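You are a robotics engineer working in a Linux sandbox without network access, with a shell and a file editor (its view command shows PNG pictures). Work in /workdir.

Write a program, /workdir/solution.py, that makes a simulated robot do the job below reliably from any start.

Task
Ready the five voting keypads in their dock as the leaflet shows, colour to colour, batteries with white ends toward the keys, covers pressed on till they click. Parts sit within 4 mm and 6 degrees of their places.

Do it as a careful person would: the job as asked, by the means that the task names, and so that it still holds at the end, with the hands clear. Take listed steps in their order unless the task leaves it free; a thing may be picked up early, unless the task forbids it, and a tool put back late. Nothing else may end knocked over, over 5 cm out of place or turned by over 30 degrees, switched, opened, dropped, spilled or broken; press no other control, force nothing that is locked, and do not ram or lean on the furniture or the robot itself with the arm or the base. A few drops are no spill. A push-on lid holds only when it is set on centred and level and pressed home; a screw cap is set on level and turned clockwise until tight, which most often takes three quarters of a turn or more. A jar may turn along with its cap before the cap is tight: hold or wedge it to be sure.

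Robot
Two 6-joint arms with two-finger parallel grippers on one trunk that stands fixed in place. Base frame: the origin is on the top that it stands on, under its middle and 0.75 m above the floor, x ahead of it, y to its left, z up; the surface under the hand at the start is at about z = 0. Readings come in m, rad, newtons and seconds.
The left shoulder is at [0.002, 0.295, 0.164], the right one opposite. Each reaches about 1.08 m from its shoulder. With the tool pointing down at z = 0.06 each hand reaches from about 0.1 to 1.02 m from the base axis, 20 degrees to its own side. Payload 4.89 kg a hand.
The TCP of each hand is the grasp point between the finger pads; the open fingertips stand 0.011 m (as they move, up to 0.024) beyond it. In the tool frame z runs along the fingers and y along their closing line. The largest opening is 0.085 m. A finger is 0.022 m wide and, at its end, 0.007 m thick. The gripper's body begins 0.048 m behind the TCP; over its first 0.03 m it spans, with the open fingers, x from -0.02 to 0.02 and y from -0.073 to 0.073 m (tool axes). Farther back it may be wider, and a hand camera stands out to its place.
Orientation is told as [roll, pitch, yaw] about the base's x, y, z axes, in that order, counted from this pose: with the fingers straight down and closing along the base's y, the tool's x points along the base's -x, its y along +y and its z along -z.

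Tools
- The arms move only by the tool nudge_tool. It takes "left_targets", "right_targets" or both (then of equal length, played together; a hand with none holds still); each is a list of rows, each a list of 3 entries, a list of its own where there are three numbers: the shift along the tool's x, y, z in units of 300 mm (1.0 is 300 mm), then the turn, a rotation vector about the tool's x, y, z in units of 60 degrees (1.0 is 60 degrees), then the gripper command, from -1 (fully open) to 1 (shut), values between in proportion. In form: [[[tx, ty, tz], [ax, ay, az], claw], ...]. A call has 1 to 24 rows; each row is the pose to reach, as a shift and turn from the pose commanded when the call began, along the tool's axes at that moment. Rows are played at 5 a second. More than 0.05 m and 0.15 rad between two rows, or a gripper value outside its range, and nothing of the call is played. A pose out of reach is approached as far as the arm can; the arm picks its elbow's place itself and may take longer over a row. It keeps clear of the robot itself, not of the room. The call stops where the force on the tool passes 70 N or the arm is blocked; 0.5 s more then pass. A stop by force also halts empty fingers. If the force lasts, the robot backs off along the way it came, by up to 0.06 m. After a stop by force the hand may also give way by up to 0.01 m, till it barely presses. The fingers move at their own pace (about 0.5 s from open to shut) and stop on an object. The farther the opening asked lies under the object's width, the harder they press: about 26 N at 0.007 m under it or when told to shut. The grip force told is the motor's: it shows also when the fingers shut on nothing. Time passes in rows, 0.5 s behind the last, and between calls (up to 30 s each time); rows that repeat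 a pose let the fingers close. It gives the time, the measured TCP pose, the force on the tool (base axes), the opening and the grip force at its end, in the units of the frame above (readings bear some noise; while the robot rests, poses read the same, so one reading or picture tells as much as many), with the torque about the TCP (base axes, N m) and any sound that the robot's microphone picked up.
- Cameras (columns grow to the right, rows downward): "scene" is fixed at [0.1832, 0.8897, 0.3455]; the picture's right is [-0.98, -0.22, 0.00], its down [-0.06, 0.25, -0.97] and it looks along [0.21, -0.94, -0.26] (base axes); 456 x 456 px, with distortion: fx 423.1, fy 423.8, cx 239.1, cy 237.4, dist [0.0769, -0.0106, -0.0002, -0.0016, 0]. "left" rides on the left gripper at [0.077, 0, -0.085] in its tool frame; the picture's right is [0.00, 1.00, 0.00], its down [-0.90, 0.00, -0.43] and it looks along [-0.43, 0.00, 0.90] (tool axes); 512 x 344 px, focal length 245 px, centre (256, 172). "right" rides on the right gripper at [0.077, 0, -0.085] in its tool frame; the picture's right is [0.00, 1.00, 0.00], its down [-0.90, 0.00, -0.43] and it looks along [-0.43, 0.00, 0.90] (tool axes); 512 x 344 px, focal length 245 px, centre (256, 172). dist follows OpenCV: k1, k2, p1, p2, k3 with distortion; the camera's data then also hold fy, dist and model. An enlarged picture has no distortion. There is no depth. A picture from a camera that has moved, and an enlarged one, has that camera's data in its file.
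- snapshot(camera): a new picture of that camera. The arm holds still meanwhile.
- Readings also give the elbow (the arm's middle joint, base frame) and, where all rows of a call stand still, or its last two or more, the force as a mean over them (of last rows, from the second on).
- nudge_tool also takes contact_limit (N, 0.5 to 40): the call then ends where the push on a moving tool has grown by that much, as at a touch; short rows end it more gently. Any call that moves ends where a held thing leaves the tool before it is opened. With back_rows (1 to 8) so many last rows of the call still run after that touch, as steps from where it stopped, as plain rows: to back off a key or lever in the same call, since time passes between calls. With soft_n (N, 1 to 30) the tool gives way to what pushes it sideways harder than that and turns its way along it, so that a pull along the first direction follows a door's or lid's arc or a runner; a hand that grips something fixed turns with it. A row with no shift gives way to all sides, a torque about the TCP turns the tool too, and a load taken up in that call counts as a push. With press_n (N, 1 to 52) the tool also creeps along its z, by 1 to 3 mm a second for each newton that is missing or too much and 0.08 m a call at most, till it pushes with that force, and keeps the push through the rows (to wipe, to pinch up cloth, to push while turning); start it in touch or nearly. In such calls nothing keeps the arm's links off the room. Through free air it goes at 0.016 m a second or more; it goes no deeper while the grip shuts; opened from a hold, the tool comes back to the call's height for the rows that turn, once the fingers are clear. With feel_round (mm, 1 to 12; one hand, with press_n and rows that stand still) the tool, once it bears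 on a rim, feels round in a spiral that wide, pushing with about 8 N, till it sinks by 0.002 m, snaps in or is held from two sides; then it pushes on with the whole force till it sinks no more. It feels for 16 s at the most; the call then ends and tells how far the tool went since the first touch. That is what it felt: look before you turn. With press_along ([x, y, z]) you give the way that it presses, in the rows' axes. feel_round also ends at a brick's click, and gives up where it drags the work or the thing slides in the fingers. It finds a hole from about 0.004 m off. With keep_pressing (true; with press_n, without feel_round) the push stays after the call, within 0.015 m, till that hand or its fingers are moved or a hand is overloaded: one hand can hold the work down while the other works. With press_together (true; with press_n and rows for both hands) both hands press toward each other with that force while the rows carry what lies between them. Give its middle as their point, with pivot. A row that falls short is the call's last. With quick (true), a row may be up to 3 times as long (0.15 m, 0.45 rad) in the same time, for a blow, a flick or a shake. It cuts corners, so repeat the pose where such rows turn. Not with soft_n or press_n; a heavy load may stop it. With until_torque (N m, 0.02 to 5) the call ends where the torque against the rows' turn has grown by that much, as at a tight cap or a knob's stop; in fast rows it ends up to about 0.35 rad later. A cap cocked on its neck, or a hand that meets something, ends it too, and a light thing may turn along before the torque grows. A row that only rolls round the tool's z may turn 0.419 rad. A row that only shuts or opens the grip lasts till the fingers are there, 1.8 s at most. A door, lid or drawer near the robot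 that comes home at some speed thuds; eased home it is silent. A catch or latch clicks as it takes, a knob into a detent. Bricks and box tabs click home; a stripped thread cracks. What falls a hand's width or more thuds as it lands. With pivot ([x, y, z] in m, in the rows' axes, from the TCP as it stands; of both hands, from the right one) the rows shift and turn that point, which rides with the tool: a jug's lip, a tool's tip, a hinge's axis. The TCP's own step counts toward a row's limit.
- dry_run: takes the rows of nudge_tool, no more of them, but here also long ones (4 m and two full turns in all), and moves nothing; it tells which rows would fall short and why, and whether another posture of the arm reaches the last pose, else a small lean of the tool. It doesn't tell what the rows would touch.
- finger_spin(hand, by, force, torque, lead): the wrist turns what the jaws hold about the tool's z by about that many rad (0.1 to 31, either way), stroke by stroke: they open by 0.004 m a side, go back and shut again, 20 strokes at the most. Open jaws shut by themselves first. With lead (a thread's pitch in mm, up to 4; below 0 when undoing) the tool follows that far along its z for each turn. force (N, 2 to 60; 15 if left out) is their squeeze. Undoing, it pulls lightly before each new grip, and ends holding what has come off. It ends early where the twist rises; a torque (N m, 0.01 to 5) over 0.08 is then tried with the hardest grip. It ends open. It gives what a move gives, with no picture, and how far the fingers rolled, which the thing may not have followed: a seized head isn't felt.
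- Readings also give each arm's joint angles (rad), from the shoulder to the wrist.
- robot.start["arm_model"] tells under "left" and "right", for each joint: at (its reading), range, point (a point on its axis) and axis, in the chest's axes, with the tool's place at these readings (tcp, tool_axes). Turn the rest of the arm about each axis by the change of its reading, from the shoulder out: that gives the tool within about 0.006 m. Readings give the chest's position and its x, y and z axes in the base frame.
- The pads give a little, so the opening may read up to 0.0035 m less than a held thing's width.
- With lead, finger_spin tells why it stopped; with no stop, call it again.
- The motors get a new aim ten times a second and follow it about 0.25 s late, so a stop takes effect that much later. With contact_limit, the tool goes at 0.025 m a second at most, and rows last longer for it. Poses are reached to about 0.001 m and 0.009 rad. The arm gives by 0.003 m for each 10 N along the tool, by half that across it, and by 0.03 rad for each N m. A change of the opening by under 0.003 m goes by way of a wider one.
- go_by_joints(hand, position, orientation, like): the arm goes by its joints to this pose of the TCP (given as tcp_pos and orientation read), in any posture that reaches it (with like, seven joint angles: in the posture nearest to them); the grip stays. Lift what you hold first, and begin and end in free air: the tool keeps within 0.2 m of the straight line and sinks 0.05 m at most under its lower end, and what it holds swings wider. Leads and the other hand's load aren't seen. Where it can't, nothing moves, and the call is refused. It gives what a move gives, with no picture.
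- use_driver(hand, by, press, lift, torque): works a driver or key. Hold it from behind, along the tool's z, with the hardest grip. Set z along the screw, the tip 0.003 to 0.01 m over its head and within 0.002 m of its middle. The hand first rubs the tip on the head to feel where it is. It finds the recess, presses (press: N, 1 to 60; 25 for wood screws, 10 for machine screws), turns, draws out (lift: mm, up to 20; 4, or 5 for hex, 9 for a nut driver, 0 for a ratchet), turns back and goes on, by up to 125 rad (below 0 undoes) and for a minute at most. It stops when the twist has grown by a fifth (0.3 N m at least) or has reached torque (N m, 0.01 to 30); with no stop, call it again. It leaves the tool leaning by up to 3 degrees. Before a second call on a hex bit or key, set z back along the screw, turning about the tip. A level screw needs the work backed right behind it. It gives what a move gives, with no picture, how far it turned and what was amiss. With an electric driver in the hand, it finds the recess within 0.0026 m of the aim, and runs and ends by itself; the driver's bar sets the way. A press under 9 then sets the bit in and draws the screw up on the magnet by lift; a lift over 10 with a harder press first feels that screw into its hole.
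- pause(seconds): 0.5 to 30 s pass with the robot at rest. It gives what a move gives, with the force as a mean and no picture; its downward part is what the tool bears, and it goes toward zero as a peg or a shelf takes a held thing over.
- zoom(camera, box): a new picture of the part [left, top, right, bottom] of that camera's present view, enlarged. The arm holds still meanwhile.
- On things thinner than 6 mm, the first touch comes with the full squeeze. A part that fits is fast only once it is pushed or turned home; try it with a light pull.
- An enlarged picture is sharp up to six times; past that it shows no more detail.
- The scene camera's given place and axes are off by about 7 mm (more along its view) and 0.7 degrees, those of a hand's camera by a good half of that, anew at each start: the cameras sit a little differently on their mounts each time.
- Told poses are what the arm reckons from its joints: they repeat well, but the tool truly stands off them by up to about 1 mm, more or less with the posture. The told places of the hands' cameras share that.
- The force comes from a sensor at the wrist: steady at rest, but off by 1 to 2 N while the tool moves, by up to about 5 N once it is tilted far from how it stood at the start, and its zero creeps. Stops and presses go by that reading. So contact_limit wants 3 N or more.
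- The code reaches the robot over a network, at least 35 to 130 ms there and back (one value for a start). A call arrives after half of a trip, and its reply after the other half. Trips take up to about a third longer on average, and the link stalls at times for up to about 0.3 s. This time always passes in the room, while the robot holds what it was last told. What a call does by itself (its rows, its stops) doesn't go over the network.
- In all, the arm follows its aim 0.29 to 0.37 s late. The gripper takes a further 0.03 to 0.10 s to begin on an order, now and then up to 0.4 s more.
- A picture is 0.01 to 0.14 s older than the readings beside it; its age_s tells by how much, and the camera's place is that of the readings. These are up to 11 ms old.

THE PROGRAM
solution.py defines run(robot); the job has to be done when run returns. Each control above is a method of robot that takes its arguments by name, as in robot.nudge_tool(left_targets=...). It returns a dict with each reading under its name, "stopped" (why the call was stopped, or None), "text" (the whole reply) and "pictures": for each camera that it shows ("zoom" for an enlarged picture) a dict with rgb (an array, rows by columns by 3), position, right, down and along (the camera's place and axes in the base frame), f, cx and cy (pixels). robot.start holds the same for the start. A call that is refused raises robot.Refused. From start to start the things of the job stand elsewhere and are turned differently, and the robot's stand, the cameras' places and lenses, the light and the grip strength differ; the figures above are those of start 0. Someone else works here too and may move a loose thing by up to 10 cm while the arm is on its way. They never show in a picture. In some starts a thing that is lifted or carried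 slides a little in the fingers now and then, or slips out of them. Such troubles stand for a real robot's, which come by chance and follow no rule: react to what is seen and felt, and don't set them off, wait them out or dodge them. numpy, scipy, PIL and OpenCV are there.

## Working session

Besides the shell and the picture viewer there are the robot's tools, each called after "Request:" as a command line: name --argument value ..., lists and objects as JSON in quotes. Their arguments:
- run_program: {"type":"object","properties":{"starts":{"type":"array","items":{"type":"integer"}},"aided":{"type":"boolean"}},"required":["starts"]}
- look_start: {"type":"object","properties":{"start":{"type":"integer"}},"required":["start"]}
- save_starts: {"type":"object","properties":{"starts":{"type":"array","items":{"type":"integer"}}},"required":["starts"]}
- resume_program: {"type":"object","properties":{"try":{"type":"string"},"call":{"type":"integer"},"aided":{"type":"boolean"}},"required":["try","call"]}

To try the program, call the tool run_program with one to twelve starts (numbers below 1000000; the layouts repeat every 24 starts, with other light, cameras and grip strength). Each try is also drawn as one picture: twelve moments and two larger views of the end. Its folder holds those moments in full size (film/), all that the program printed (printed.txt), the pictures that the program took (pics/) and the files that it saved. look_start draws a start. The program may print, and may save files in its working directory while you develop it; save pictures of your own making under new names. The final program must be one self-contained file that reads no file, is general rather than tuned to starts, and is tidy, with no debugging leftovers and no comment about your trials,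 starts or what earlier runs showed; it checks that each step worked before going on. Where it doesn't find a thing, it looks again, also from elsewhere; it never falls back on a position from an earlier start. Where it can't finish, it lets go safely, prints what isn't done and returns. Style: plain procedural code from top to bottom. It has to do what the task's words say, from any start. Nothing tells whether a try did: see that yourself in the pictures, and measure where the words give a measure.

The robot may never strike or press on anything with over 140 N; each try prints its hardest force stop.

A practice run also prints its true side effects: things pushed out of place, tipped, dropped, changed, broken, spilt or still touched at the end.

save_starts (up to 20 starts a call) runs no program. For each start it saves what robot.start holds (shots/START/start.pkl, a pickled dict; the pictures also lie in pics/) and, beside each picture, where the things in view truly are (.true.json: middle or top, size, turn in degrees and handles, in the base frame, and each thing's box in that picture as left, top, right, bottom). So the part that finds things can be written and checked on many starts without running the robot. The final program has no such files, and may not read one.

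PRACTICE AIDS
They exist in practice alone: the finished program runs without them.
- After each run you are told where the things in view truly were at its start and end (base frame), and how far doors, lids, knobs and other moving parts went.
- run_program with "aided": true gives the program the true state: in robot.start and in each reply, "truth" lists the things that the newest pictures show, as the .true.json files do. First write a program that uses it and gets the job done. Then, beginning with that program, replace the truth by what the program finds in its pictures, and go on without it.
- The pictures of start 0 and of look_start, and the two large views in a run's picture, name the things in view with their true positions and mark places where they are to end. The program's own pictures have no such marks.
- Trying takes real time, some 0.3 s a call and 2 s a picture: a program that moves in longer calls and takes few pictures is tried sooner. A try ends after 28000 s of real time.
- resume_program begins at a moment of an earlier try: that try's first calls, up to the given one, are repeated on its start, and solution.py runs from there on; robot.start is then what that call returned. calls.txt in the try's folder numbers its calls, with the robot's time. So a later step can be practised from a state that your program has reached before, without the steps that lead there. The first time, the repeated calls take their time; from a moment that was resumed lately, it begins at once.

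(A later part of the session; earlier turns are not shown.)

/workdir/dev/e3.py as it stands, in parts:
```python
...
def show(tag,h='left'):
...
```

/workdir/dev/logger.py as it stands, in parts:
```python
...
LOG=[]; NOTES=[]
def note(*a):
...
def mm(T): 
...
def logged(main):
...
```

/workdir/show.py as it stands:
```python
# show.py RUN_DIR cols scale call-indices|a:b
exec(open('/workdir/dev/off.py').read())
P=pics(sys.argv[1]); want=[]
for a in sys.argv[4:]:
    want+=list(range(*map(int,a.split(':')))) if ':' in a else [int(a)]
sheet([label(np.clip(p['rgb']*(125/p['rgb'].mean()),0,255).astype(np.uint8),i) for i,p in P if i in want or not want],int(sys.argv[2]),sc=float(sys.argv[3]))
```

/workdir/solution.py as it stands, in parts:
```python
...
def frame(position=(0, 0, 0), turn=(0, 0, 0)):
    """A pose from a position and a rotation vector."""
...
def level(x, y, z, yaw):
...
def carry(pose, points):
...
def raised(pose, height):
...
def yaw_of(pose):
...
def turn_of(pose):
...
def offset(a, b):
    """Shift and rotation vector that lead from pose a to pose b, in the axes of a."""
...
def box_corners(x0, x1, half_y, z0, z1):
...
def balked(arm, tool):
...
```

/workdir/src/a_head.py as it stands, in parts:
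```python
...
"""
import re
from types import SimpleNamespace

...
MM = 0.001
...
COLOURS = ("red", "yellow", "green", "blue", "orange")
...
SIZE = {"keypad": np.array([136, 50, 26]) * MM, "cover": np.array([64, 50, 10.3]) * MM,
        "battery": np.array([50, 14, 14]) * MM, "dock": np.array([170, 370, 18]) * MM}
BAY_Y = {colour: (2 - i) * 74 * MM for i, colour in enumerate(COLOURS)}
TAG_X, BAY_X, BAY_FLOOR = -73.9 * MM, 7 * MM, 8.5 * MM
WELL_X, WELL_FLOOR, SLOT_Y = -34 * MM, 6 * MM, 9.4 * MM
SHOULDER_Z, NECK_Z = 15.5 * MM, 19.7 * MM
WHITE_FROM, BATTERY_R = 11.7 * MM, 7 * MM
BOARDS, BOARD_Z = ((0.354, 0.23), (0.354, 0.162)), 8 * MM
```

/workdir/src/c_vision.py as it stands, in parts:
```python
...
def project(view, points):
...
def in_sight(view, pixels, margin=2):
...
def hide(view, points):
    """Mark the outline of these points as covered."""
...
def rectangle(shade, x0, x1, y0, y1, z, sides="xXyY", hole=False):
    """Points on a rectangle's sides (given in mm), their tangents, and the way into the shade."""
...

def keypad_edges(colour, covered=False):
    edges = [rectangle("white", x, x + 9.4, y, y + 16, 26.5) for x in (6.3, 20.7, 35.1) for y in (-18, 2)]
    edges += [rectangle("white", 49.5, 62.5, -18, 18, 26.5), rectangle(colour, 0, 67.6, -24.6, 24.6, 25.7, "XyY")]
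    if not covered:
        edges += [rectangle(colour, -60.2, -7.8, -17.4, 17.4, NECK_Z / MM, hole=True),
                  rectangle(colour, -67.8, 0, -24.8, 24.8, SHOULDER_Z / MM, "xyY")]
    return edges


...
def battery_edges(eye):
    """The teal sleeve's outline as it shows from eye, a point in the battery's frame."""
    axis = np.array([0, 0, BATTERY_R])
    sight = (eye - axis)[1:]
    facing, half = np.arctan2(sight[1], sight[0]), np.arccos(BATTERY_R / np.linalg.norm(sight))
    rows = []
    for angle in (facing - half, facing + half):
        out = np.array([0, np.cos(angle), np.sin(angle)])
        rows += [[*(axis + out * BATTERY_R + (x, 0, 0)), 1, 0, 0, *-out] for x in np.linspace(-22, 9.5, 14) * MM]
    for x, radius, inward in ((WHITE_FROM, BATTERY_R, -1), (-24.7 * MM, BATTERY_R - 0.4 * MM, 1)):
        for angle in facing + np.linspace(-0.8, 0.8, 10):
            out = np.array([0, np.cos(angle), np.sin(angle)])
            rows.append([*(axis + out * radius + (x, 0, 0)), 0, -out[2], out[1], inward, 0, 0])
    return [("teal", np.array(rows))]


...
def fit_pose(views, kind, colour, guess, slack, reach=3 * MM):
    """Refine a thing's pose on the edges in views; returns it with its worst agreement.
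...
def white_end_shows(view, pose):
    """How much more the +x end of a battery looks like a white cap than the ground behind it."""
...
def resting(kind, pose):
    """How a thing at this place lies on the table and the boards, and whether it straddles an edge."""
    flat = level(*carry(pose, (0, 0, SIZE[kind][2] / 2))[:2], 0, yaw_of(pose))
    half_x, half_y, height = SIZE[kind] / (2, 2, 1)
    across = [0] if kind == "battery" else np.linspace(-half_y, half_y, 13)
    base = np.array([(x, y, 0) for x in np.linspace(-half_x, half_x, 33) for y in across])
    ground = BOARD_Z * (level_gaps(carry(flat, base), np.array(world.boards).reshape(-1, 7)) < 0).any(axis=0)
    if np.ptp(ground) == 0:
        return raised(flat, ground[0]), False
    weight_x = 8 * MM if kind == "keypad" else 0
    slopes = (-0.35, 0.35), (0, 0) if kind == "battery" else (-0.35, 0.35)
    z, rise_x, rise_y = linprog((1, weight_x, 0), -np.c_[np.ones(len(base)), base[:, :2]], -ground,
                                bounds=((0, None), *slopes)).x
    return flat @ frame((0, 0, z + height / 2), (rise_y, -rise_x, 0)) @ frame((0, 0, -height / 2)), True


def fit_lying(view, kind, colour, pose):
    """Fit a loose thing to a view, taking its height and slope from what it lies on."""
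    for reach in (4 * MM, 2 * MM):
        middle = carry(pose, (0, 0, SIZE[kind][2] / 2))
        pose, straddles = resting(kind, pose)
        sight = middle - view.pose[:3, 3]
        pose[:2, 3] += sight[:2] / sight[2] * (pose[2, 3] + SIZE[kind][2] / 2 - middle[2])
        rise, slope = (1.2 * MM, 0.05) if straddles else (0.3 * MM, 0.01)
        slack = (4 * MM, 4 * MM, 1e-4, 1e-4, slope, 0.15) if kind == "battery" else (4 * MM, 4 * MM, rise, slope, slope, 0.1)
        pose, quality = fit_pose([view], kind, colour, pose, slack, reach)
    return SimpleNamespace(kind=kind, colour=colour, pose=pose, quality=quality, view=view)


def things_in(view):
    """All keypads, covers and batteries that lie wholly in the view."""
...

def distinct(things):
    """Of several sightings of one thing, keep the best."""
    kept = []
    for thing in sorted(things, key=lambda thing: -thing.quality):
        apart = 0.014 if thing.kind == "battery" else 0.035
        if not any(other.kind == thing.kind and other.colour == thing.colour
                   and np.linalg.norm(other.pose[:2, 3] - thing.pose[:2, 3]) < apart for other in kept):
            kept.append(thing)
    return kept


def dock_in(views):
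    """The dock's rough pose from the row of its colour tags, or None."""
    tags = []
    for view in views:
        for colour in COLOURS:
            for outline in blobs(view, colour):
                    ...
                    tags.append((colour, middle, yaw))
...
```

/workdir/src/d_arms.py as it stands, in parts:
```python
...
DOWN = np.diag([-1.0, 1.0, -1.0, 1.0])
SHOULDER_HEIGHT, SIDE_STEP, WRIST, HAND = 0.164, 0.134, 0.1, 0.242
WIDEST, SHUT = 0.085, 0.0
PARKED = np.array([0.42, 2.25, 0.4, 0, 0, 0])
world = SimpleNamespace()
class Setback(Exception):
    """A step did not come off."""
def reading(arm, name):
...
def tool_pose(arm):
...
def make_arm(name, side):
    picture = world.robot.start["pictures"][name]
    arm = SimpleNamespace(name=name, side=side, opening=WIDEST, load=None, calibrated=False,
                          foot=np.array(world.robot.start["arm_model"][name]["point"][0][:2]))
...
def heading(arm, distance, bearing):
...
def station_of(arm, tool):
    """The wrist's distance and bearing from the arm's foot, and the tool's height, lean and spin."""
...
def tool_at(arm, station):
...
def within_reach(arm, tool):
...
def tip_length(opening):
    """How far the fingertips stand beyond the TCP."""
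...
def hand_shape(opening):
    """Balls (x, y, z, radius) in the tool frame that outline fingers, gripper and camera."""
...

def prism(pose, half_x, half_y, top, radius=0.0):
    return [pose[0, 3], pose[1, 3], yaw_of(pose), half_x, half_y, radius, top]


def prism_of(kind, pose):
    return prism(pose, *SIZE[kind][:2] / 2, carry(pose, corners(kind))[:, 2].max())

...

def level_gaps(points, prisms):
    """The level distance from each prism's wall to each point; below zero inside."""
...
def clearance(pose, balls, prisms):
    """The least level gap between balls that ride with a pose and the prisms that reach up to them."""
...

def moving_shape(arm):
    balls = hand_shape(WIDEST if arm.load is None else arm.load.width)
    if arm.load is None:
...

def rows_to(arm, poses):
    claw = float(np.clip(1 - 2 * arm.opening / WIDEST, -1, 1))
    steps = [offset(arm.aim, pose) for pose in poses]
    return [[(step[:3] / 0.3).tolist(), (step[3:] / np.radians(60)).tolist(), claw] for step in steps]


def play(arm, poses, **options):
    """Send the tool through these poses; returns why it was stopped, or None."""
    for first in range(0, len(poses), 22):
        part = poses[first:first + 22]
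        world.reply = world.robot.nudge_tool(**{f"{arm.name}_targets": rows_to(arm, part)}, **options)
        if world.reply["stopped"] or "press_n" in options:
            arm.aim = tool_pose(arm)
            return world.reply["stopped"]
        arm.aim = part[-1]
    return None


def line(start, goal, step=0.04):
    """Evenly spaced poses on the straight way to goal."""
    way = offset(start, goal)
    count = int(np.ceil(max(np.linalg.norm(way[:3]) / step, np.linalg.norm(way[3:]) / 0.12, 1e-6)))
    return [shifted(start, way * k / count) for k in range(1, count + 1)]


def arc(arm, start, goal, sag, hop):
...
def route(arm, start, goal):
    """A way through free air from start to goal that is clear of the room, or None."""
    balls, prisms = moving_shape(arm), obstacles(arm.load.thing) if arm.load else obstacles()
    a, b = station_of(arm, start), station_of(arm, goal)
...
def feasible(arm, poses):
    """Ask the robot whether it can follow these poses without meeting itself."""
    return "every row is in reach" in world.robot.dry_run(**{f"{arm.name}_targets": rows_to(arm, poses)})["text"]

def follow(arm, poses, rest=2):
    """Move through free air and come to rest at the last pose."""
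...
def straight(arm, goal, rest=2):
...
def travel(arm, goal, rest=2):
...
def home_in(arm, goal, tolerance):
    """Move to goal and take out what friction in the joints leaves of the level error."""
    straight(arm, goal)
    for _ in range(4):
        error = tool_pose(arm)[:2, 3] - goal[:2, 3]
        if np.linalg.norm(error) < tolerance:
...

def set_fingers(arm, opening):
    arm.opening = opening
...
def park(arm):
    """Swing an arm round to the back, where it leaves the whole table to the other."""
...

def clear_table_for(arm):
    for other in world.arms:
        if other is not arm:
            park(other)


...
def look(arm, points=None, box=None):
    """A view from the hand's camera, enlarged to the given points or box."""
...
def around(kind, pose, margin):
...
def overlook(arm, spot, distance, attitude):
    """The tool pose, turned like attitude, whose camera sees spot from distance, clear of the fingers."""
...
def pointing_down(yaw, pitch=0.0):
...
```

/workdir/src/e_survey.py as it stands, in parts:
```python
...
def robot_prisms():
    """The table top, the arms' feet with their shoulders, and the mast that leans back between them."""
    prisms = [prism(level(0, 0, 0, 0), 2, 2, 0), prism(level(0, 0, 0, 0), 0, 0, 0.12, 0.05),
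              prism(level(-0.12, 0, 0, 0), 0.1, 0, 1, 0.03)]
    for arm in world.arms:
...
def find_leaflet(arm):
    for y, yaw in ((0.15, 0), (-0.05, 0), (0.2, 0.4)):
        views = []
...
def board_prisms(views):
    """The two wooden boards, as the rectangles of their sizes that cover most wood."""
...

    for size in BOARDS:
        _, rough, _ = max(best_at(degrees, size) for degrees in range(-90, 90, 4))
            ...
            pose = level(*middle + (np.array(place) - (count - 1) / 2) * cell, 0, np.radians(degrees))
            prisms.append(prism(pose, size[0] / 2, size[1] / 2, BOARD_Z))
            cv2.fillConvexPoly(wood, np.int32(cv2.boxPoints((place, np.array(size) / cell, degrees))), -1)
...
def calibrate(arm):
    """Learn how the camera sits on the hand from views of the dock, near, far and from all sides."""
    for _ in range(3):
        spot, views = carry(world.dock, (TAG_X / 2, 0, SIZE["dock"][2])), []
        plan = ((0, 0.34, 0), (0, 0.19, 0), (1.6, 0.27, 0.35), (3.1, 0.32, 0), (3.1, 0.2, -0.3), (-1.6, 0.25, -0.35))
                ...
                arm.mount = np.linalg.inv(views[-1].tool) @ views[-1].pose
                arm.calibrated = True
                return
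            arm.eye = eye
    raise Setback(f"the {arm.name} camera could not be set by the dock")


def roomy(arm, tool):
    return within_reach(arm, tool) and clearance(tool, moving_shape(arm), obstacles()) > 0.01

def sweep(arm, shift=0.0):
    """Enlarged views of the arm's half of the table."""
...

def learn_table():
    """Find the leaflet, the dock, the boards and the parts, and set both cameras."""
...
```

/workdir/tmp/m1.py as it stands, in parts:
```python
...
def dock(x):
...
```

View /workdir/tmp/a.png

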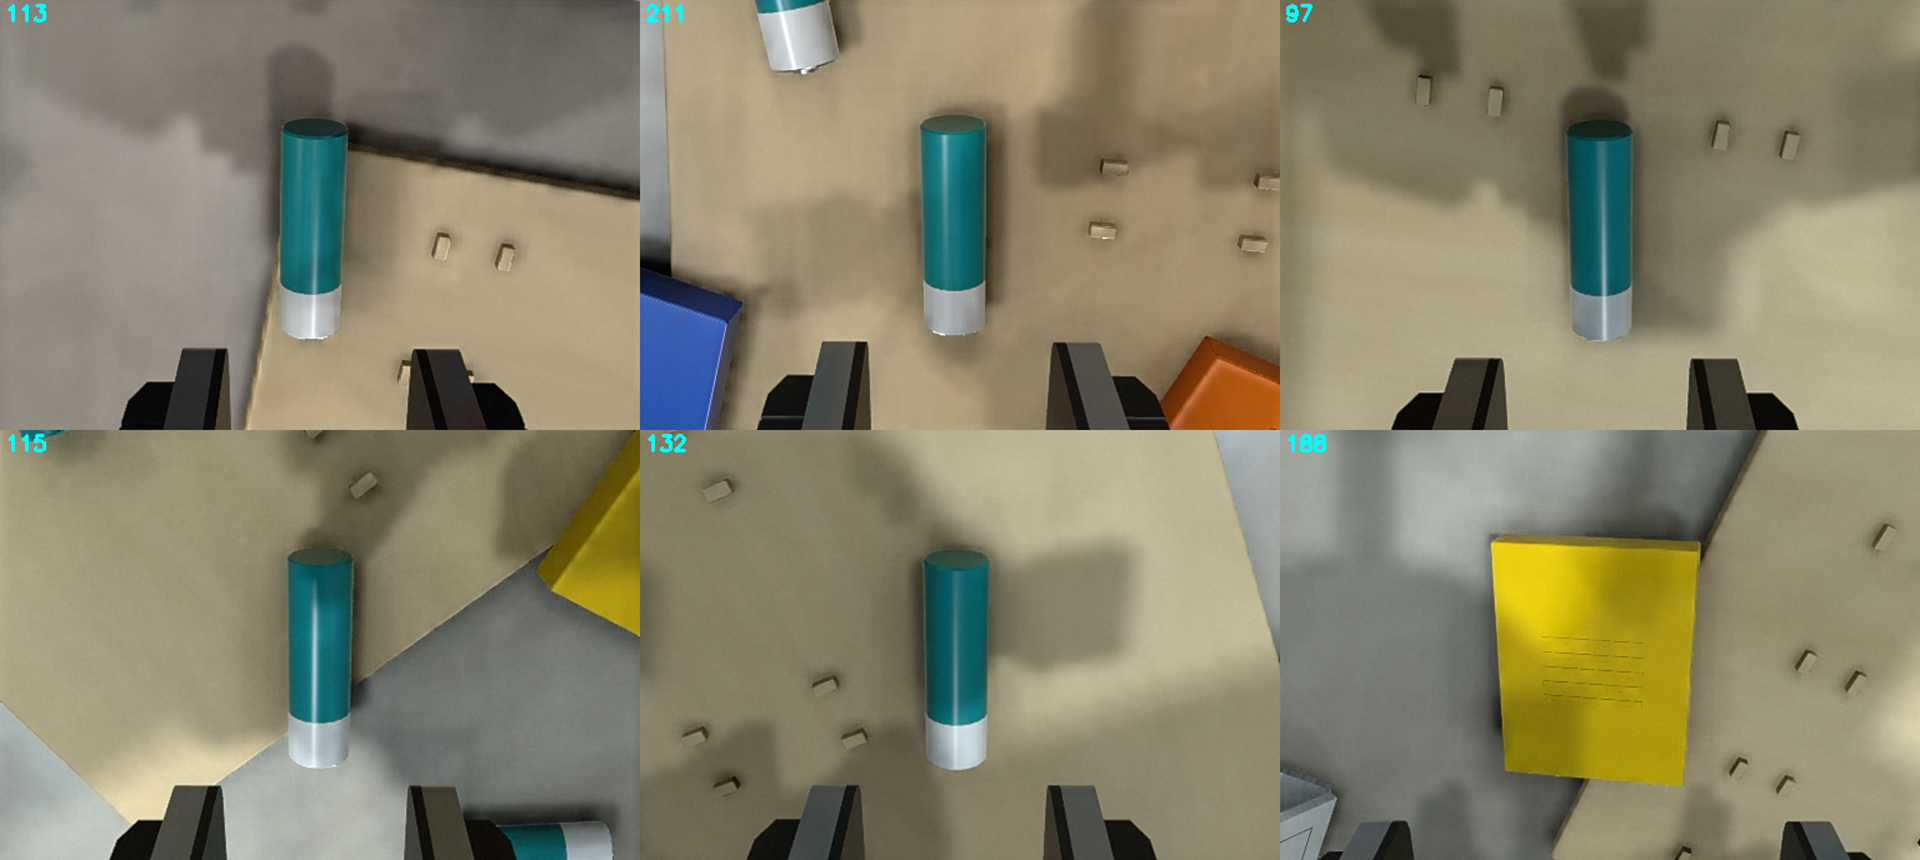

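```bash
cd /workdir && python3 - <<'E'
s=open('src/a_head.py').read()
s=s.replace("import re\n","")
s=s.replace("WELL_X, WELL_FLOOR, SLOT_Y = -34 * MM, 6 * MM, 9.4 * MM","WELL_X, WELL_FLOOR, SLOT_Y = -34 * MM, 4.5 * MM, 9.4 * MM")
s=s.replace("BOARDS, BOARD_Z = ((0.354, 0.23), (0.354, 0.162)), 8 * MM","BOARD_Z = 8 * MM\nBOARDS = (((0.354, 0.23), 3 * MM), ((0.354, 0.162), 0))  # size, and the height of the pegs on it")
open('src/a_head.py','w').write(s)

s=open('src/c_vision.py').read()
s=s.replace('''    for x, radius, inward in ((WHITE_FROM, BATTERY_R, -1), (-24.7 * MM, BATTERY_R - 0.4 * MM, 1)):
        for angle in facing + np.linspace(-0.8, 0.8, 10):''','''    foot = facing + (np.pi if eye[0] < -25 * MM else 0)
    for x, radius, middle, inward in ((WHITE_FROM, BATTERY_R, facing, -1), (-24.8 * MM, 6.6 * MM, foot, 1)):
        for angle in middle + np.linspace(-0.8, 0.8, 10):''')
s=s.replace('''    ground = BOARD_Z * (level_gaps(carry(flat, base), np.array(world.boards).reshape(-1, 7)) < 0).any(axis=0)''','''    prisms = supports()
    ground = np.where(level_gaps(carry(flat, base), prisms) < 0, prisms[:, 6:], 0).max(axis=0)''')
s=s.replace('"""How a thing at this place lies on the table and the boards, and whether it straddles an edge."""','"""How a thing at this place lies on what is under it, and whether it straddles an edge."""')
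s=s.replace("rise, slope = (1.2 * MM, 0.05) if straddles else (0.3 * MM, 0.01)","rise, slope = (1.2 * MM, 0.05) if straddles else (0.5 * MM, 0.015)")
s=s.replace("return SimpleNamespace(kind=kind, colour=colour, pose=pose, quality=quality, view=view)","return SimpleNamespace(kind=kind, colour=colour, pose=pose, quality=quality, seated=False)")
s=s.replace("def keypad_edges(colour, covered=False):","def keypad_edges(colour):")
s=s.replace('''    edges += [rectangle("white", 49.5, 62.5, -18, 18, 26.5), rectangle(colour, 0, 67.6, -24.6, 24.6, 25.7, "XyY")]
    if not covered:
        edges += [rectangle(colour, -60.2, -7.8, -17.4, 17.4, NECK_Z / MM, hole=True),
                  rectangle(colour, -67.8, 0, -24.8, 24.8, SHOULDER_Z / MM, "xyY")]
    return edges''','''    return edges + [rectangle("white", 49.5, 62.5, -18, 18, 26.5), rectangle(colour, 0, 67.6, -24.6, 24.6, 25.7, "XyY"),
                    rectangle(colour, -60.2, -7.8, -17.4, 17.4, NECK_Z / MM, hole=True),
                    rectangle(colour, -67.8, 0, -24.8, 24.8, SHOULDER_Z / MM, "xyY")]''')
a=s.index('def distinct'); b=s.index('def dock_in')
s=s[:a]+'''def overlap(a, b):
    """Whether two sightings of one colour take up the same place."""
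    apart = 0.013 if a.kind == "battery" else 0.05
    return a.colour == b.colour and np.linalg.norm(a.pose[:2, 3] - b.pose[:2, 3]) < apart


def distinct(things):
    """Of several sightings of one thing, keep the best. Half a keypad can pass for a cover."""
    kept = []
    for thing in sorted(things, key=lambda thing: (thing.kind != "keypad", -thing.quality)):
        if not any(overlap(thing, other) or (thing.kind != "battery" and name_of(thing) == name_of(other))
                   for other in kept):
            kept.append(thing)
    return kept


def name_of(thing):
    return "battery" if thing.kind == "battery" else f"{thing.colour} {thing.kind}"


'''+s[b:]
open('src/c_vision.py','w').write(s)

s=open('src/d_arms.py').read()
a=s.index('def prism_of'); b=s.index('def level_gaps')
s=s[:a]+'''def prisms_of(kind, pose):
    length, width, height = SIZE[kind]
    blocks = [(0, length, width, height)]
    if kind == "keypad":
        blocks = [(length / 4, length / 2, width, height), (-length / 4, length / 2, width, SHOULDER_Z),
                  (WELL_X, 58 * MM, 43.6 * MM, NECK_Z)]
    return [prism(pose @ frame((x, 0, top)), long / 2, wide / 2,
                  carry(pose, box_corners(x - long / 2, x + long / 2, wide / 2, 0, top))[:, 2].max())
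            for x, long, wide, top in blocks]


def obstacles(but=None):
    """All that stands on the table, as upright prisms."""
    things = [thing for thing in world.things if thing is not but]
    return np.array(world.fixtures + world.boards + ([] if world.dock is None else prisms_of("dock", world.dock))
                    + [block for thing in things for block in prisms_of(thing.kind, thing.pose)])


def supports():
    """The prisms that a loose thing can lie on: table, boards, and the dock with what is in it."""
    stacked = prisms_of("dock", world.dock) + [block for thing in world.things if thing.seated
                                               for block in prisms_of(thing.kind, thing.pose)]
    return np.array([TABLE] + [[*board[:6], BOARD_Z] for board in world.boards]
                    + [[*block[:5], -2 * MM, block[6]] for block in stacked])


def shoulders(arm, tool):
    """Prisms round both upper arms, with this arm at tool and the other one parked."""
    prisms = []
    for each in world.arms:
        distance, bearing = station_of(arm, tool)[:2] if each is arm else PARKED[:2] * (1, each.side)
        root = level(*each.foot, 0, heading(each, distance, bearing))
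        prisms.append(prism(root @ frame((0, -each.side * SIDE_STEP, 0)), 0, 0, 0.6, 0.062))
    return np.array(prisms)


'''+s[b:]
s=s.replace('''def prism(pose, half_x, half_y, top, radius=0.0):
    return [pose[0, 3], pose[1, 3], yaw_of(pose), half_x, half_y, radius, top]
''','''def prism(pose, half_x, half_y, top, radius=0.0):
    return [pose[0, 3], pose[1, 3], yaw_of(pose), half_x, half_y, radius, top]


TABLE = prism(np.eye(4), 2, 2, 0)
''')
s=s.replace('''def moving_shape(arm):
    balls = hand_shape(WIDEST if arm.load is None else arm.load.width)''','''def fits(arm, tool):
    """Whether the arm can hold its tool there without meeting the robot or the leaflet."""
    if not within_reach(arm, tool):
        return False
    body = hand_shape(WIDEST)[-8:]
    return (clearance(tool, body, np.vstack([world.fixtures, shoulders(arm, tool)])) > 6 * MM
            and not any(arm is other and np.linalg.norm(offset(tool, pose) * (1, 1, 1, 0.05, 0.05, 0.05)) < 3 * MM
                        for other, pose in world.balked))


def moving_shape(arm):
    balls = hand_shape(arm.opening if arm.load is None else arm.load.width)''')
a=s.index('def rows_to'); b=s.index('def line(')
s=s[:a]+'''def rows_to(arm, poses):
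    claw = float(np.clip(1 - 2 * arm.opening / WIDEST, -1, 1))
    steps = [offset(arm.aim, pose) for pose in poses]
    return {f"{arm.name}_targets": [[(step[:3] / 0.3).tolist(), (step[3:] / np.radians(60)).tolist(), claw]
                                    for step in steps]}


def play(arm, poses, **options):
    """Send the tool through these poses; returns why it was stopped, or None."""
    for first in range(0, len(poses), 22):
        part = poses[first:first + 22]
        try:
            world.reply = world.robot.nudge_tool(**rows_to(arm, part), **options)
        except world.robot.Refused as refusal:
            raise Setback(str(refusal)) from None
        arm.snapped |= any(sound in str(world.reply.get("heard")) for sound in ("snap", "click"))
        arm.aim = part[-1].copy()
        if world.reply["stopped"] or "press_n" in options:
            now = tool_pose(arm)
            arm.aim = now if np.linalg.norm(offset(arm.aim, now)[3:]) > 0.02 else frame(now[:3, 3], turn_of(arm.aim))
            return world.reply["stopped"]
    return None


'''+s[b:]
s=s.replace('''    return "every row is in reach" in world.robot.dry_run(**{f"{arm.name}_targets": rows_to(arm, poses)})["text"]''','''    return "every row is in reach" in world.robot.dry_run(**rows_to(arm, poses))["text"]''')
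s=s.replace("opening=WIDEST, load=None, calibrated=False,","opening=WIDEST, load=None, snapped=False,")
s=s.replace("obstacles(arm.load.thing) if arm.load else obstacles()","obstacles(arm.load and arm.load.thing)")
s=s.replace('''    for _ in range(4):
        error = tool_pose''','''    for _ in range(3):
        error = tool_pose''')
s=s.replace('''def set_fingers(arm, opening):''','''def feel_way(arm, goal, limit):
    """Go slowly to goal, or until the hand touches something; returns how far it stayed short."""
    play(arm, line(arm.aim, goal, 3 * MM) + [goal], contact_limit=limit)
    return offset(tool_pose(arm), goal)[2]


def press(arm, force, **options):
    arm.snapped |= False
    play(arm, [arm.aim] * 8, press_n=force, **options)


def set_fingers(arm, opening):''').replace("    arm.snapped |= False\n","")
s=s.replace('''def clear_table_for(arm):
    for other in world.arms:
        if other is not arm:
            park(other)
''','''def take_turn(arm):
    """Only one arm works over the table at a time."""
    for other in world.arms:
        if other is not arm:
            park(other)
    world.busy = arm
''')
open('src/d_arms.py','w').write(s)

s=open('src/e_survey.py').read()
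s=s.replace("prisms = [prism(level(0, 0, 0, 0), 2, 2, 0), prism(level(0, 0, 0, 0), 0, 0, 0.12, 0.05),\n              prism(level(-0.12, 0, 0, 0), 0.1, 0, 1, 0.03)]","prisms = [TABLE, prism(np.eye(4), 0, 0, 0.12, 0.05), prism(frame((-0.12, 0, 0)), 0.1, 0, 1, 0.03)]")
s=s.replace("    for size in BOARDS:","    for size, pegs in BOARDS:").replace("size[1] / 2, BOARD_Z))","size[1] / 2, BOARD_Z + pegs))")
s=s.replace("                arm.calibrated = True\n","")
s=s.replace("for y, yaw in ((0.15, 0), (-0.05, 0), (0.2, 0.4)):","for y, yaw in ((0.08, 0), (-0.1, 0), (0.15, 0.4), (-0.1, -0.4)):")
s=s.replace("return within_reach(arm, tool) and clearance(tool, moving_shape(arm), obstacles()) > 0.01","return fits(arm, tool) and clearance(tool, moving_shape(arm), obstacles()) > 0.01")
s=s.replace("clear_table_for","take_turn")
a=s.index('def learn_table')
s=s[:a]+'''def move_dock(pose):
    for thing in world.things:
        if thing.seated:
            thing.pose = pose @ np.linalg.inv(world.dock) @ thing.pose
    world.dock = pose


def find_dock(views):
    """Find the dock in these views, or else in new ones from elsewhere."""
    tries = [(arm, shift) for shift in (0, -0.15, 0.12) for arm in sorted(world.arms, key=lambda arm: arm is world.busy)]
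    while (pose := dock_in(views)) is None:
        if not tries:
            raise Setback("the dock is nowhere to be seen")
        views = views + sweep(*tries.pop(0))
    return pose


def still_shows(thing, views):
    """False if a view takes in the whole place of a thing, and no view shows it there."""
    views = [view for view in views if in_sight(view, project(view, around(thing.kind, thing.pose, 4 * MM))).all()]
    return not views or any(refit(view, thing) for view in views)


def refit(view, thing):
    """The thing fitted anew near its known place, or None if it is not there."""
    found = fit_lying(view, thing.kind, thing.colour, thing.pose)
    if found.quality > 0.55 and (thing.kind != "battery" or white_end_shows(view, found.pose) > 0):
        return found
    return None


def take_stock(views):
    """Bring the list of loose things up to date with these views."""
    rough = dock_in(views)
    if rough is not None and np.linalg.norm(offset(world.dock, rough) * (1, 1, 0, 0, 0, 0.15)) > 7 * MM:
        move_dock(fit_pose(views, "dock", None, rough, (5 * MM, 5 * MM, 0.5 * MM, 0.002, 0.002, 0.05), 6 * MM)[0])
    seated = [thing for thing in world.things if thing.seated]
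    found = [thing for view in views for thing in things_in(view) if not any(
        overlap(thing, other) or (thing.kind != "battery" and name_of(thing) == name_of(other)) for other in seated)]
    old = [thing for thing in world.things if not thing.seated
           and not any(overlap(thing, new) and thing.kind == new.kind for new in found) and still_shows(thing, views)]
    for thing in old:
        thing.quality = min(thing.quality, 0.6)
    world.things = seated + distinct(found + old)


def look_round(arm, spot):
    """Take stock of the table round a spot."""
    arm.opening = WIDEST
    facing = heading(arm, *station_of(arm, frame(spot) @ DOWN)[:2])
    tools = [overlook(arm, np.r_[spot[:2], 0], 0.42, pointing_down(facing + yaw, pitch))
             for pitch in (0.15, 0.45, -0.15, 0.7) for yaw in (0, 1.5, -1.5)]
    for tool in [tool for tool in tools if roomy(arm, tool)][:1]:
        travel(arm, tool)
        width, height = arm.picture_size
        take_stock([look(arm, box=np.int32([0.18 * width, 0, 0.82 * width, 0.64 * height]).tolist())])


def learn_table():
    """Find the leaflet, the dock, the boards and the parts, and set both cameras."""
    left, right = world.arms
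    take_turn(right)
    station = station_of(right, right.aim)
    travel(right, tool_at(right, (min(station[0], 0.45), station[1], 0.4, 0, 0, station[5])), rest=0)
    world.fixtures += find_leaflet(right)
    views = sweep(right)
    world.dock = find_dock(views)
    calibrate(right)
    calibrate(left)
    views += sweep(left)
    for view in views:
        view.pose = view.anchor @ view.arm.eye
    world.boards = board_prisms(views)
    take_stock(views)
'''
s=s.replace('''near, far and from all sides."""
    for _ in range(3):''','''near, far and from all sides."""
    take_turn(arm)
    for _ in range(3):''')
s=s.replace('''            arm.eye = eye
    raise''','''            arm.eye = eye
        world.dock = find_dock(sweep(arm))
        take_turn(arm)
    raise''')
open('src/e_survey.py','w').write(s)
E
cat > src/f_pick.py <<'E'


# ---------------------------------------------------------------- picking up

TIP_HEIGHT = {"keypad": 11 * MM, "cover": 2.6 * MM, "battery": 2.6 * MM}
HOLDS = {"keypad": (12, 22, 35, 52, -20, -50), "cover": (0, 10, -10, 19, -19), "battery": (0, 7, -7, 14, -14)}
HOVER = 0.07


def grips(kind):
    """Ways to hold a thing, the plainest first. Only from a plain hold can it be set in its place."""
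    ways = [(x * MM, 0, 0, abs(x - HOLDS[kind][0]) / 12) for x in HOLDS[kind]]
    if kind != "keypad":
        ways += [(0, y * MM, np.pi / 2, 1.5 + abs(y) / 8) for y in (0, 5, -5)]
    found = []
    for (x, y, yaw, cost), flip, tilt, extra in product(ways, (0, np.pi), (0, 0.2, -0.2, 0.4, -0.4, 0.6, -0.6), (0, 1.7)):
        width = SIZE[kind][0 if yaw else 1]
        plain = not (yaw or tilt) and (kind != "keypad" or 0 < x < 0.04)
        low = TIP_HEIGHT[kind] + extra * MM if plain or kind != "keypad" else (4 + 4 * extra) * MM
        pad = np.clip(-tilt / 0.6, -1, 1) * 6 * MM
        lift = low + (11 * MM - abs(pad)) * abs(np.sin(tilt))
        tool = frame((x, y, lift)) @ pointing_down(yaw + flip, tilt) @ frame((-pad, 0, -tip_length(width)))
        found.append(SimpleNamespace(tool=tool, width=width, plain=plain,
                                     cost=cost + 6 * abs(tilt) + flip / 10 + extra / 5))
    return sorted(found, key=lambda grip: grip.cost)


def hover_over(tool):
    return tool @ frame((0, 0, -HOVER))


def room_at(tool, width, prisms):
    """How much room the hand has round a thing at best, and at which opening."""
    shut = min(clearance(pose, hand_shape(width), prisms) for pose in (tool, hover_over(tool)))
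    return max((min(shut, clearance(tool, hand_shape(width + 2 * gap), prisms), gap), width + 2 * gap)
               for gap in (7 * MM, 5 * MM, 3 * MM))


def best_plan(thing, pose, seat, limit=np.inf):
    """The cheapest way under limit to take up a thing that lies at pose, or None."""
    best, prisms = None, obstacles(thing)
    for grip, arm in product(world.grips[thing.kind], world.arms):
        cost = grip.cost + (0 if grip.plain else 6) + (0 if arm is world.busy else 1.2)
        tool = pose @ grip.tool
        if cost >= limit or not (fits(arm, tool) and fits(arm, hover_over(tool))):
            continue
        room, opening = room_at(tool, grip.width, prisms)
        cost += max(5 - room / MM, 0) ** 2 / 2
        if room > 0 and cost < limit:
            direct = grip.plain and can_set(arm, seat, grip)
            cost += 6 if grip.plain and not direct else 0
            if cost < limit:
                limit, best = cost, SimpleNamespace(arm=arm, thing=thing, seat=seat, grip=grip, opening=opening,
                                                    room=room, direct=direct, cost=cost)
    return best


def pick(plan):
    """Take up a thing. Returns False, with nothing touched, where the plan needs to be made anew."""
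    arm, thing, grip = plan.arm, plan.thing, plan.grip
    take_turn(arm)
    arm.opening, tool = plan.opening, thing.pose @ grip.tool
    world.spot = thing.pose[:3, 3]
    if not approach(arm, hover_over(tool), tool):
        return False
    found = refit(look(arm, around(thing.kind, thing.pose, 0.025)), thing)
    if found is None:
        world.things = [other for other in world.things if other is not thing]
        raise Setback(f"the {name_of(thing)} is not where it was")
    thing.pose, tool = found.pose, found.pose @ grip.tool
    if not within_reach(arm, tool) or room_at(tool, grip.width, obstacles(thing))[0] < min(plan.room - MM, 2.5 * MM):
        return False
    above = SIZE[thing.kind][2] - TIP_HEIGHT[thing.kind] + 6 * MM
    home_in(arm, tool @ frame((0, 0, -above)), np.clip(plan.room / 3, 0.4 * MM, 1.2 * MM))
    width = set_fingers(arm, SHUT) if feel_way(arm, tool, 6) < 2.5 * MM else 0
    if not -4.5 * MM < width - grip.width < 2.5 * MM:
        world.balked.append((arm, tool))
        set_fingers(arm, plan.opening)
        straight(arm, hover_over(tool), rest=0)
        raise Setback(f"the {name_of(thing)} was not gripped")
    slip = offset(tool, tool_pose(arm))
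    in_hand = frame((-slip[0], 0, -slip[2])) @ np.linalg.inv(grip.tool)
    arm.load = SimpleNamespace(thing=thing, width=width, in_hand=in_hand)
    straight(arm, raised(arm.aim, HOVER), rest=0)
    return True


def approach(arm, goal, beyond):
    """Travel to goal if the robot agrees that it can get there and on to the pose beyond."""
    way = route(arm, arm.aim, goal)
    near_robot = min(np.linalg.norm(pose[:2, 3] - post) for pose in (goal, beyond)
                     for post in [(0, 0)] + [each.foot for each in world.arms]) < 0.28
    if way and near_robot:
        if len(way) > 14:
            follow(arm, way[:-12], rest=0)
            way = way[-12:]
        if not feasible(arm, way + line(goal, beyond)):
            way = None
    if way is None:
        world.balked.append((arm, beyond))
        return False
    follow(arm, way, rest=3)
    return True


def check_hold(arm):
    """Raise a setback if the thing has left the fingers."""
    thing = arm.load.thing
    if abs(reading(arm, "grip_width") - arm.load.width) > 5 * MM:
        raise Setback(f"the {name_of(thing)} slipped out")


def see_load(arm):
    """Measure how the thing sits between the fingers, where it may have slid or tipped."""
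    check_hold(arm)
    load = arm.load
    kind, colour = load.thing.kind, load.thing.colour
    view = look(arm, around(kind, tool_pose(arm) @ load.in_hand, 0.012))
    slack = (3 * MM, 0.4 * MM, 1.2 * MM, 1e-4 if kind == "battery" else 0.01, 0.05, 0.008)
    pose, quality = fit_pose([view], kind, colour, view.tool @ load.in_hand, slack, 2.5 * MM)
    if quality < SURE[kind]:
        pads = frame((0, 0, tip_length(load.width) - 4 * MM))
        for along, down, pitch in product((0, 5, -5, 11, -11), (0, 4), (0, 0.15, -0.15, 0.3, -0.3)):
            slid = pads @ frame((along * MM, 0, down * MM), (0, pitch, 0)) @ np.linalg.inv(pads)
            other = fit_pose([view], kind, colour, view.tool @ slid @ load.in_hand, slack, 4 * MM)
            if other[1] > quality + 0.04:
                pose, quality = other
    if quality < SURE[kind] - 0.25:
        raise Setback(f"the {name_of(load.thing)} does not show between the fingers")
    load.in_hand = np.linalg.inv(view.tool) @ pose


def let_go(arm, pose):
    """Open just enough to free the thing, which now lies at pose."""
    thing = arm.load.thing
    set_fingers(arm, arm.load.width + 9 * MM)
    thing.pose, arm.load = pose, None


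def free_spots(arm):
    """Level places with room all round where the arm can put down what it holds, the nearest first."""
    thing, prisms = arm.load.thing, obstacles(arm.load.thing)
    half_x, half_y, _ = SIZE[thing.kind] / 2
    outline = np.array([(x, y, 2 * MM, 0) for x in np.linspace(-half_x, half_x, 9) for y in (-half_y, 0, half_y)])
    now = arm.aim @ arm.load.in_hand
    places = sorted(product(np.arange(0.15, 0.62, 0.025), np.arange(-0.42, 0.42, 0.025)),
                    key=lambda place: np.linalg.norm(place - now[:2, 3]))
    for place in places:
        height = BOARD_Z * (level_gaps(np.array([place]), np.array(world.boards + [TABLE]))[:-1] < 0).any()
        if clearance(frame((*place, height)), np.array([(0, 0, 2 * MM, 0)]), prisms) < half_y + 0.01:
            continue
        for turn in np.radians([0, 30, -30, 60, -60, 90, -90, 135, -135, 180]):
            pose = level(*place, height, yaw_of(now) + turn)
            tool = pose @ np.linalg.inv(arm.load.in_hand)
            if (clearance(pose, outline, prisms) > 0.01 and fits(arm, tool) and fits(arm, raised(tool, HOVER))
                    and clearance(raised(tool, 3 * MM), hand_shape(arm.load.width + 0.01), prisms) > 4 * MM
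                    and not resting(thing.kind, pose)[1]):
                yield pose, tool


def set_aside(arm, seat=None):
    """Put the held thing down; given its seat, where it can be taken up with a plain grip."""
    thing = arm.load.thing
    for pose, tool in free_spots(arm):
        if seat and best_plan(thing, pose, seat, 3) is None or not approach(arm, raised(tool, HOVER), tool):
            continue
        world.spot = pose[:3, 3]
        check_hold(arm)
        straight(arm, raised(tool, 0.018), rest=0)
        feel_way(arm, raised(tool, -3 * MM), 4)
        let_go(arm, pose)
        straight(arm, raised(arm.aim, HOVER), rest=0)
        return
    raise Setback(f"there is no room to put the {name_of(thing)} down")
E
cat > src/g_place.py <<'E'


# ---------------------------------------------------------------- setting in

ENTRY = {"keypad": 9.5 * MM, "cover": 4.2 * MM, "battery": 4 * MM}


def docked(colour):
    """The keypad that sits in the bay of this colour, or None."""
    return next(seat.thing for seat in world.seats if seat.kind == "keypad" and seat.colour == colour)


def bay_pose(colour):
    return world.dock @ frame((BAY_X, BAY_Y[colour], BAY_FLOOR))


def seat_pose(seat):
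    """Where a part is to end: in the bay of a colour, or on the keypad in that bay."""
    if seat.kind == "keypad":
        return bay_pose(seat.colour)
    height = SHOULDER_Z if seat.kind == "cover" else WELL_FLOOR
    return docked(seat.colour).pose @ frame((WELL_X, seat.side * SLOT_Y, height))


def release_pose(seat, in_hand):
    """The tool pose at which a part is let go. A battery drops in, as the fingers stay above the rim."""
    tool = seat_pose(seat) @ np.linalg.inv(in_hand)
    if seat.kind == "battery":
        tips = carry(np.linalg.inv(docked(seat.colour).pose) @ tool, hand_shape(2 * BATTERY_R)[:, :3])
        tool = raised(tool, NECK_Z + 1.2 * MM - tips[:, 2].min())
    return tool


def lookout_for(arm, seat, tool):
    """A pose, turned like tool, from which the seat shows past the thing in the hand."""
    bay = bay_pose(seat.colour)
    if seat.kind != "keypad":
        return overlook(arm, carry(bay, (-0.012, 0, NECK_Z)), 0.16, tool)
    from_tags = tool[:3, 0] @ bay[:3, 0] < 0
    return overlook(arm, carry(bay, (TAG_X - BAY_X + 0.04 * from_tags, 0, 0.01)), 0.175, tool)


def can_set(arm, seat, grip):
    tool = release_pose(seat, np.linalg.inv(grip.tool))
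    return fits(arm, tool) and fits(arm, lookout_for(arm, seat, tool))


def see_dock(arm, colour):
    """Measure the dock anew round one bay."""
    view = look(arm, carry(bay_pose(colour), box_corners(-0.095, 0, 0.115, 0.01, 0.01)))
    hide(view, around("keypad", view.tool @ arm.load.in_hand, 3 * MM))
    for thing in world.things:
        if thing.seated and thing.kind == "keypad":
            hide(view, carry(thing.pose, box_corners(-0.069, 0.071, 0.028, 0.009, SHOULDER_Z)))
            hide(view, carry(thing.pose, box_corners(-0.003, 0.071, 0.028, 0.009, 0.028)))
    slack = (3 * MM, 3 * MM, 0.7 * MM, 0.002, 0.002, 0.01)
    pose, quality = fit_pose([view], "empty dock", None, world.dock, slack, 2.5 * MM)
    if quality < 0.5:
        raise Setback("the dock is not where it was")
    move_dock(pose)


def see_keypad(arm, colour):
    """Measure a keypad in the dock anew; returns the view."""
    keypad = docked(colour)
    view = look(arm, around("keypad", keypad.pose, 8 * MM))
    if arm.load:
        hide(view, around(arm.load.thing.kind, view.tool @ arm.load.in_hand, 2 * MM))
    slack = (2 * MM, 2 * MM, 0.7 * MM, 0.003, 0.003, 0.02)
    pose, quality = fit_pose([view], "keypad", colour, keypad.pose, slack, 2.5 * MM)
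    if quality < 0.45:
        raise Setback(f"the {colour} keypad is not where it was")
    keypad.pose = pose
    return view


def lower_in(arm, seat):
    """Line the held part up with its seat and lower it; returns whether it went all the way in."""
    see_load(arm)
    (see_dock if seat.kind == "keypad" else see_keypad)(arm, seat.colour)
    goal = release_pose(seat, arm.load.in_hand)
    follow(arm, line(arm.aim, raised(goal, 0.035), 0.03), rest=0)
    home_in(arm, raised(goal, ENTRY[seat.kind] + 2.5 * MM), 0.45 * MM)
    check_hold(arm)
    arm.snapped = False
    feel_way(arm, raised(goal, 0 if seat.kind == "battery" else -2 * MM), 5)
    if seat.kind != "battery" and tool_pose(arm)[2, 3] - goal[2, 3] > 2.2 * MM:
        press(arm, 10, feel_round=3)
    if seat.kind == "cover" and tool_pose(arm)[2, 3] - goal[2, 3] < 2.6 * MM:
        press(arm, 16)
    check_hold(arm)
    return tool_pose(arm)[2, 3] - goal[2, 3] < 1.8 * MM


def push_home(arm, seat, loose_top, home_top):
    """Press a part home with the shut fingertips; the heights count from the keypad's underside."""
    keypad = docked(seat.colour).pose
    flip = np.pi * (arm.aim[:3, 0] @ keypad[:3, 0] > 0)

    def tips_at(height):
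        return keypad @ frame((WELL_X, seat.side * SLOT_Y, height + tip_length(SHUT))) @ pointing_down(flip)

    def tip_height():
        return tool_pose(arm)[2, 3] - tip_length(SHUT) - keypad[2, 3]

    straight(arm, raised(arm.aim, 0.014), rest=0)
    arm.opening = SHUT
    straight(arm, tips_at(loose_top + 9 * MM), rest=2)
    feel_way(arm, tips_at(home_top - 1 * MM), 3)
    if tip_height() > loose_top + 2.5 * MM:
        return False
    if tip_height() > home_top - 0.5 * MM or not arm.snapped:
        press(arm, 14)
    return arm.snapped and abs(tip_height() - home_top) < 2.2 * MM


def set_in(arm, seat):
    """Bring the held part to its seat and make it fast there."""
    thing = arm.load.thing
    world.spot = seat_pose(seat)[:3, 3]
    for _ in range(3):
        goal = release_pose(seat, arm.load.in_hand)
        if not approach(arm, lookout_for(arm, seat, goal), goal):
            return set_aside(arm, seat)
        if lower_in(arm, seat):
            break
        straight(arm, raised(arm.aim, 0.04), rest=0)
    else:
        raise Setback(f"the {name_of(thing)} does not go in")
    let_go(arm, seat_pose(seat))
    fast = True
    if seat.kind == "battery":
        fast = push_home(arm, seat, 23.5 * MM, 17.6 * MM)
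    elif seat.kind == "cover" and not arm.snapped:
        fast = push_home(arm, seat, 27.5 * MM, 25.5 * MM)
    straight(arm, raised(arm.aim, 0.055), rest=0)
    if not fast:
        raise Setback(f"the {name_of(thing)} did not click in")
    thing.seated, seat.thing = True, thing
E
cat > src/z_run.py <<'E'


# ---------------------------------------------------------------- the job

def is_ready(seat):
    """Whether all that goes under this seat is in place."""
    under = {"keypad": (), "battery": ("keypad",), "cover": ("keypad", "battery")}[seat.kind]
    return all(other.thing for other in world.seats if other.colour == seat.colour and other.kind in under)


def next_plan(seats):
    """The easiest next move toward filling one of these seats, or None."""
    best = None
    for seat, thing in product(seats, world.things):
        if thing.kind == seat.kind and not thing.seated and thing.colour in (seat.colour, "teal"):
            best = best_plan(thing, thing.pose, seat, best.cost if best else 8) or best
    for seat, thing in product(seats, world.things) if best is None else ():
        if thing.kind == seat.kind and not thing.seated and thing.colour in (seat.colour, "teal"):
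            best = best_plan(thing, thing.pose, seat, best.cost if best else np.inf) or best
    return best


def recover():
    """After a setback, get the working hand free and up, and see what lies where."""
    arm = world.busy
    if arm.load and abs(reading(arm, "grip_width") - arm.load.width) > 5 * MM:
        world.things = [thing for thing in world.things if thing is not arm.load.thing]
        world.spot, arm.load = tool_pose(arm)[:3, 3], None
    if arm.aim[2, 3] < 0.09:
        straight(arm, raised(arm.aim, 0.1 - arm.aim[2, 3]), rest=0)
    spot = world.spot
    if arm.load:
        set_aside(arm)
    look_round(arm, spot)


def fill(seats):
    """Carry out one step of the leaflet."""
    shifts, troubled = [0, -0.1, 0.1], False
    for _ in range(40):
        waiting = [seat for seat in seats if seat.thing is None and is_ready(seat)]
        if not waiting:
            return
        try:
            if troubled:
                troubled = False
                recover()
            plan = next_plan(waiting[:1] if waiting[0].kind == "battery" else waiting)
            if plan is None:
                if not shifts:
                    return
                shift = shifts.pop(0)
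                take_stock([view for arm in sorted(world.arms, key=lambda arm: arm is not world.busy)
                            for view in sweep(arm, shift)])
            elif pick(plan):
                (set_in if plan.direct else set_aside)(plan.arm, plan.seat)
        except Setback as setback:
            print(f"Setback: {setback}.")
            troubled = True


def run(robot):
    world.robot, world.reply = robot, robot.start
    world.arms = [make_arm("left", 1), make_arm("right", -1)]
    world.fixtures, world.boards, world.things, world.balked, world.dock = robot_prisms(), [], [], [], None
    world.grips = {kind: grips(kind) for kind in HOLDS}
    steps = [[SimpleNamespace(kind=kind, colour=colour, side=side, thing=None) for colour in COLOURS]
             for kind, side in (("keypad", 0), ("battery", 1), ("battery", -1), ("cover", 0))]
    world.seats = sum(steps, [])
    try:
        learn_table()
        for seats in steps:
            fill(seats)
        straight(world.busy, raised(world.busy.aim, 0.1))
    except Setback as setback:
        print(f"Gave up: {setback}.")
    undone = [f"{seat.kind} for the {seat.colour} bay" for seat in world.seats if seat.thing is None]
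    print("Not done: " + ", ".join(undone) + "." if undone else "All five keypads are ready in their dock.")
E
sed -i 's/^from types import SimpleNamespace/from itertools import product\nfrom types import SimpleNamespace/' src/a_head.py
cat >> src/a_head.py <<'E'
SURE = {"keypad": 0.62, "cover": 0.8, "battery": 0.7}  # share of edge points that a right fit explains
E
cat > dev/trace.py <<'E'
_print=print
def print(*a): note('PRINT',*a); _print(*a)
def wrap_(name,before=None,after=None):
    f=globals()[name]
    def g(*a,**k):
        c=before(*a,**k) if before else None
        r=f(*a,**k)
        if after: after(r,c,*a,**k)
        return r
    globals()[name]=g
LAST={}
wrap_('fit_pose',after=lambda r,c,*a,**k:LAST.update(q=r[1]))
wrap_('pick',lambda p:(note('PICK',name_of(p.thing),'->',p.seat.colour,p.seat.side,p.arm.name,'cost %.1f room %.1f'%(p.cost,p.room*1000),'direct' if p.direct else 'FETCH',mm(p.thing.pose),'grip',mm(p.grip.tool)),p.thing.pose)[1],
      lambda r,c,p:note('  picked',r,offset(c,p.thing.pose)*1000,'q %.2f'%LAST['q'],'w %.1f'%(p.arm.load.width*1000) if r else ''))
wrap_('see_load',lambda arm:arm.load.in_hand,lambda r,c,arm:note('  inhand',offset(c,arm.load.in_hand)*1000,'q %.2f'%LAST['q']))
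wrap_('see_dock',lambda *a:world.dock,lambda r,c,*a:note('  dock',offset(c,world.dock)*1000,'q %.2f'%LAST['q']))
wrap_('see_keypad',lambda a,col:docked(col).pose,lambda r,c,a,col:note('  keypad',offset(c,docked(col).pose)*1000,'q %.2f'%LAST['q']))
wrap_('feel_way',after=lambda r,c,arm,goal,lim:note('   felt',offset(goal,tool_pose(arm))*1000,reading(arm,'contact_force'),'tipz %.1f'%(1000*(tool_pose(arm)[2,3]-tip_length(reading(arm,'grip_width')))),'touch' if world.reply['stopped'] else '',world.reply.get('heard','')))
wrap_('press',lambda arm,*a,**k:tool_pose(arm),lambda r,c,arm,f,**k:note('   press',f,k,offset(c,tool_pose(arm))*1000,reading(arm,'contact_force'),'tipz %.1f'%(1000*(tool_pose(arm)[2,3]-tip_length(reading(arm,'grip_width')))),world.reply.get('heard',''),world.reply['text'].split('\n')[-1] if k else ''))
wrap_('lower_in',after=lambda r,c,*a:note('  lowered',r))
wrap_('set_aside',lambda *a:note('ASIDE'),lambda r,c,*a:note('  aside at',world.spot))
wrap_('feasible',after=lambda r,c,*a:r or note('  DRY',LOG[-1][2]['text'][:260]))
wrap_('take_stock',after=lambda r,c,v:note('STOCK',[sum(t.kind==k for t in world.things) for k in ('keypad','battery','cover')],'dock',mm(world.dock)))
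wrap_('calibrate',lambda arm:arm.eye,lambda r,c,arm:note('CAL',arm.name,offset(c,arm.eye)*1000,mm(world.dock)))
wrap_('find_leaflet',after=lambda r,c,arm:note('LEAFLET',np.round(r[0],3).tolist() if r else None,len(r)))
run=logged(run)
E
./mk.sh dev/logger.py dev/trace.py; python3 -m pyflakes solution.py 2>/dev/null | head
```

```text
(no output)
```

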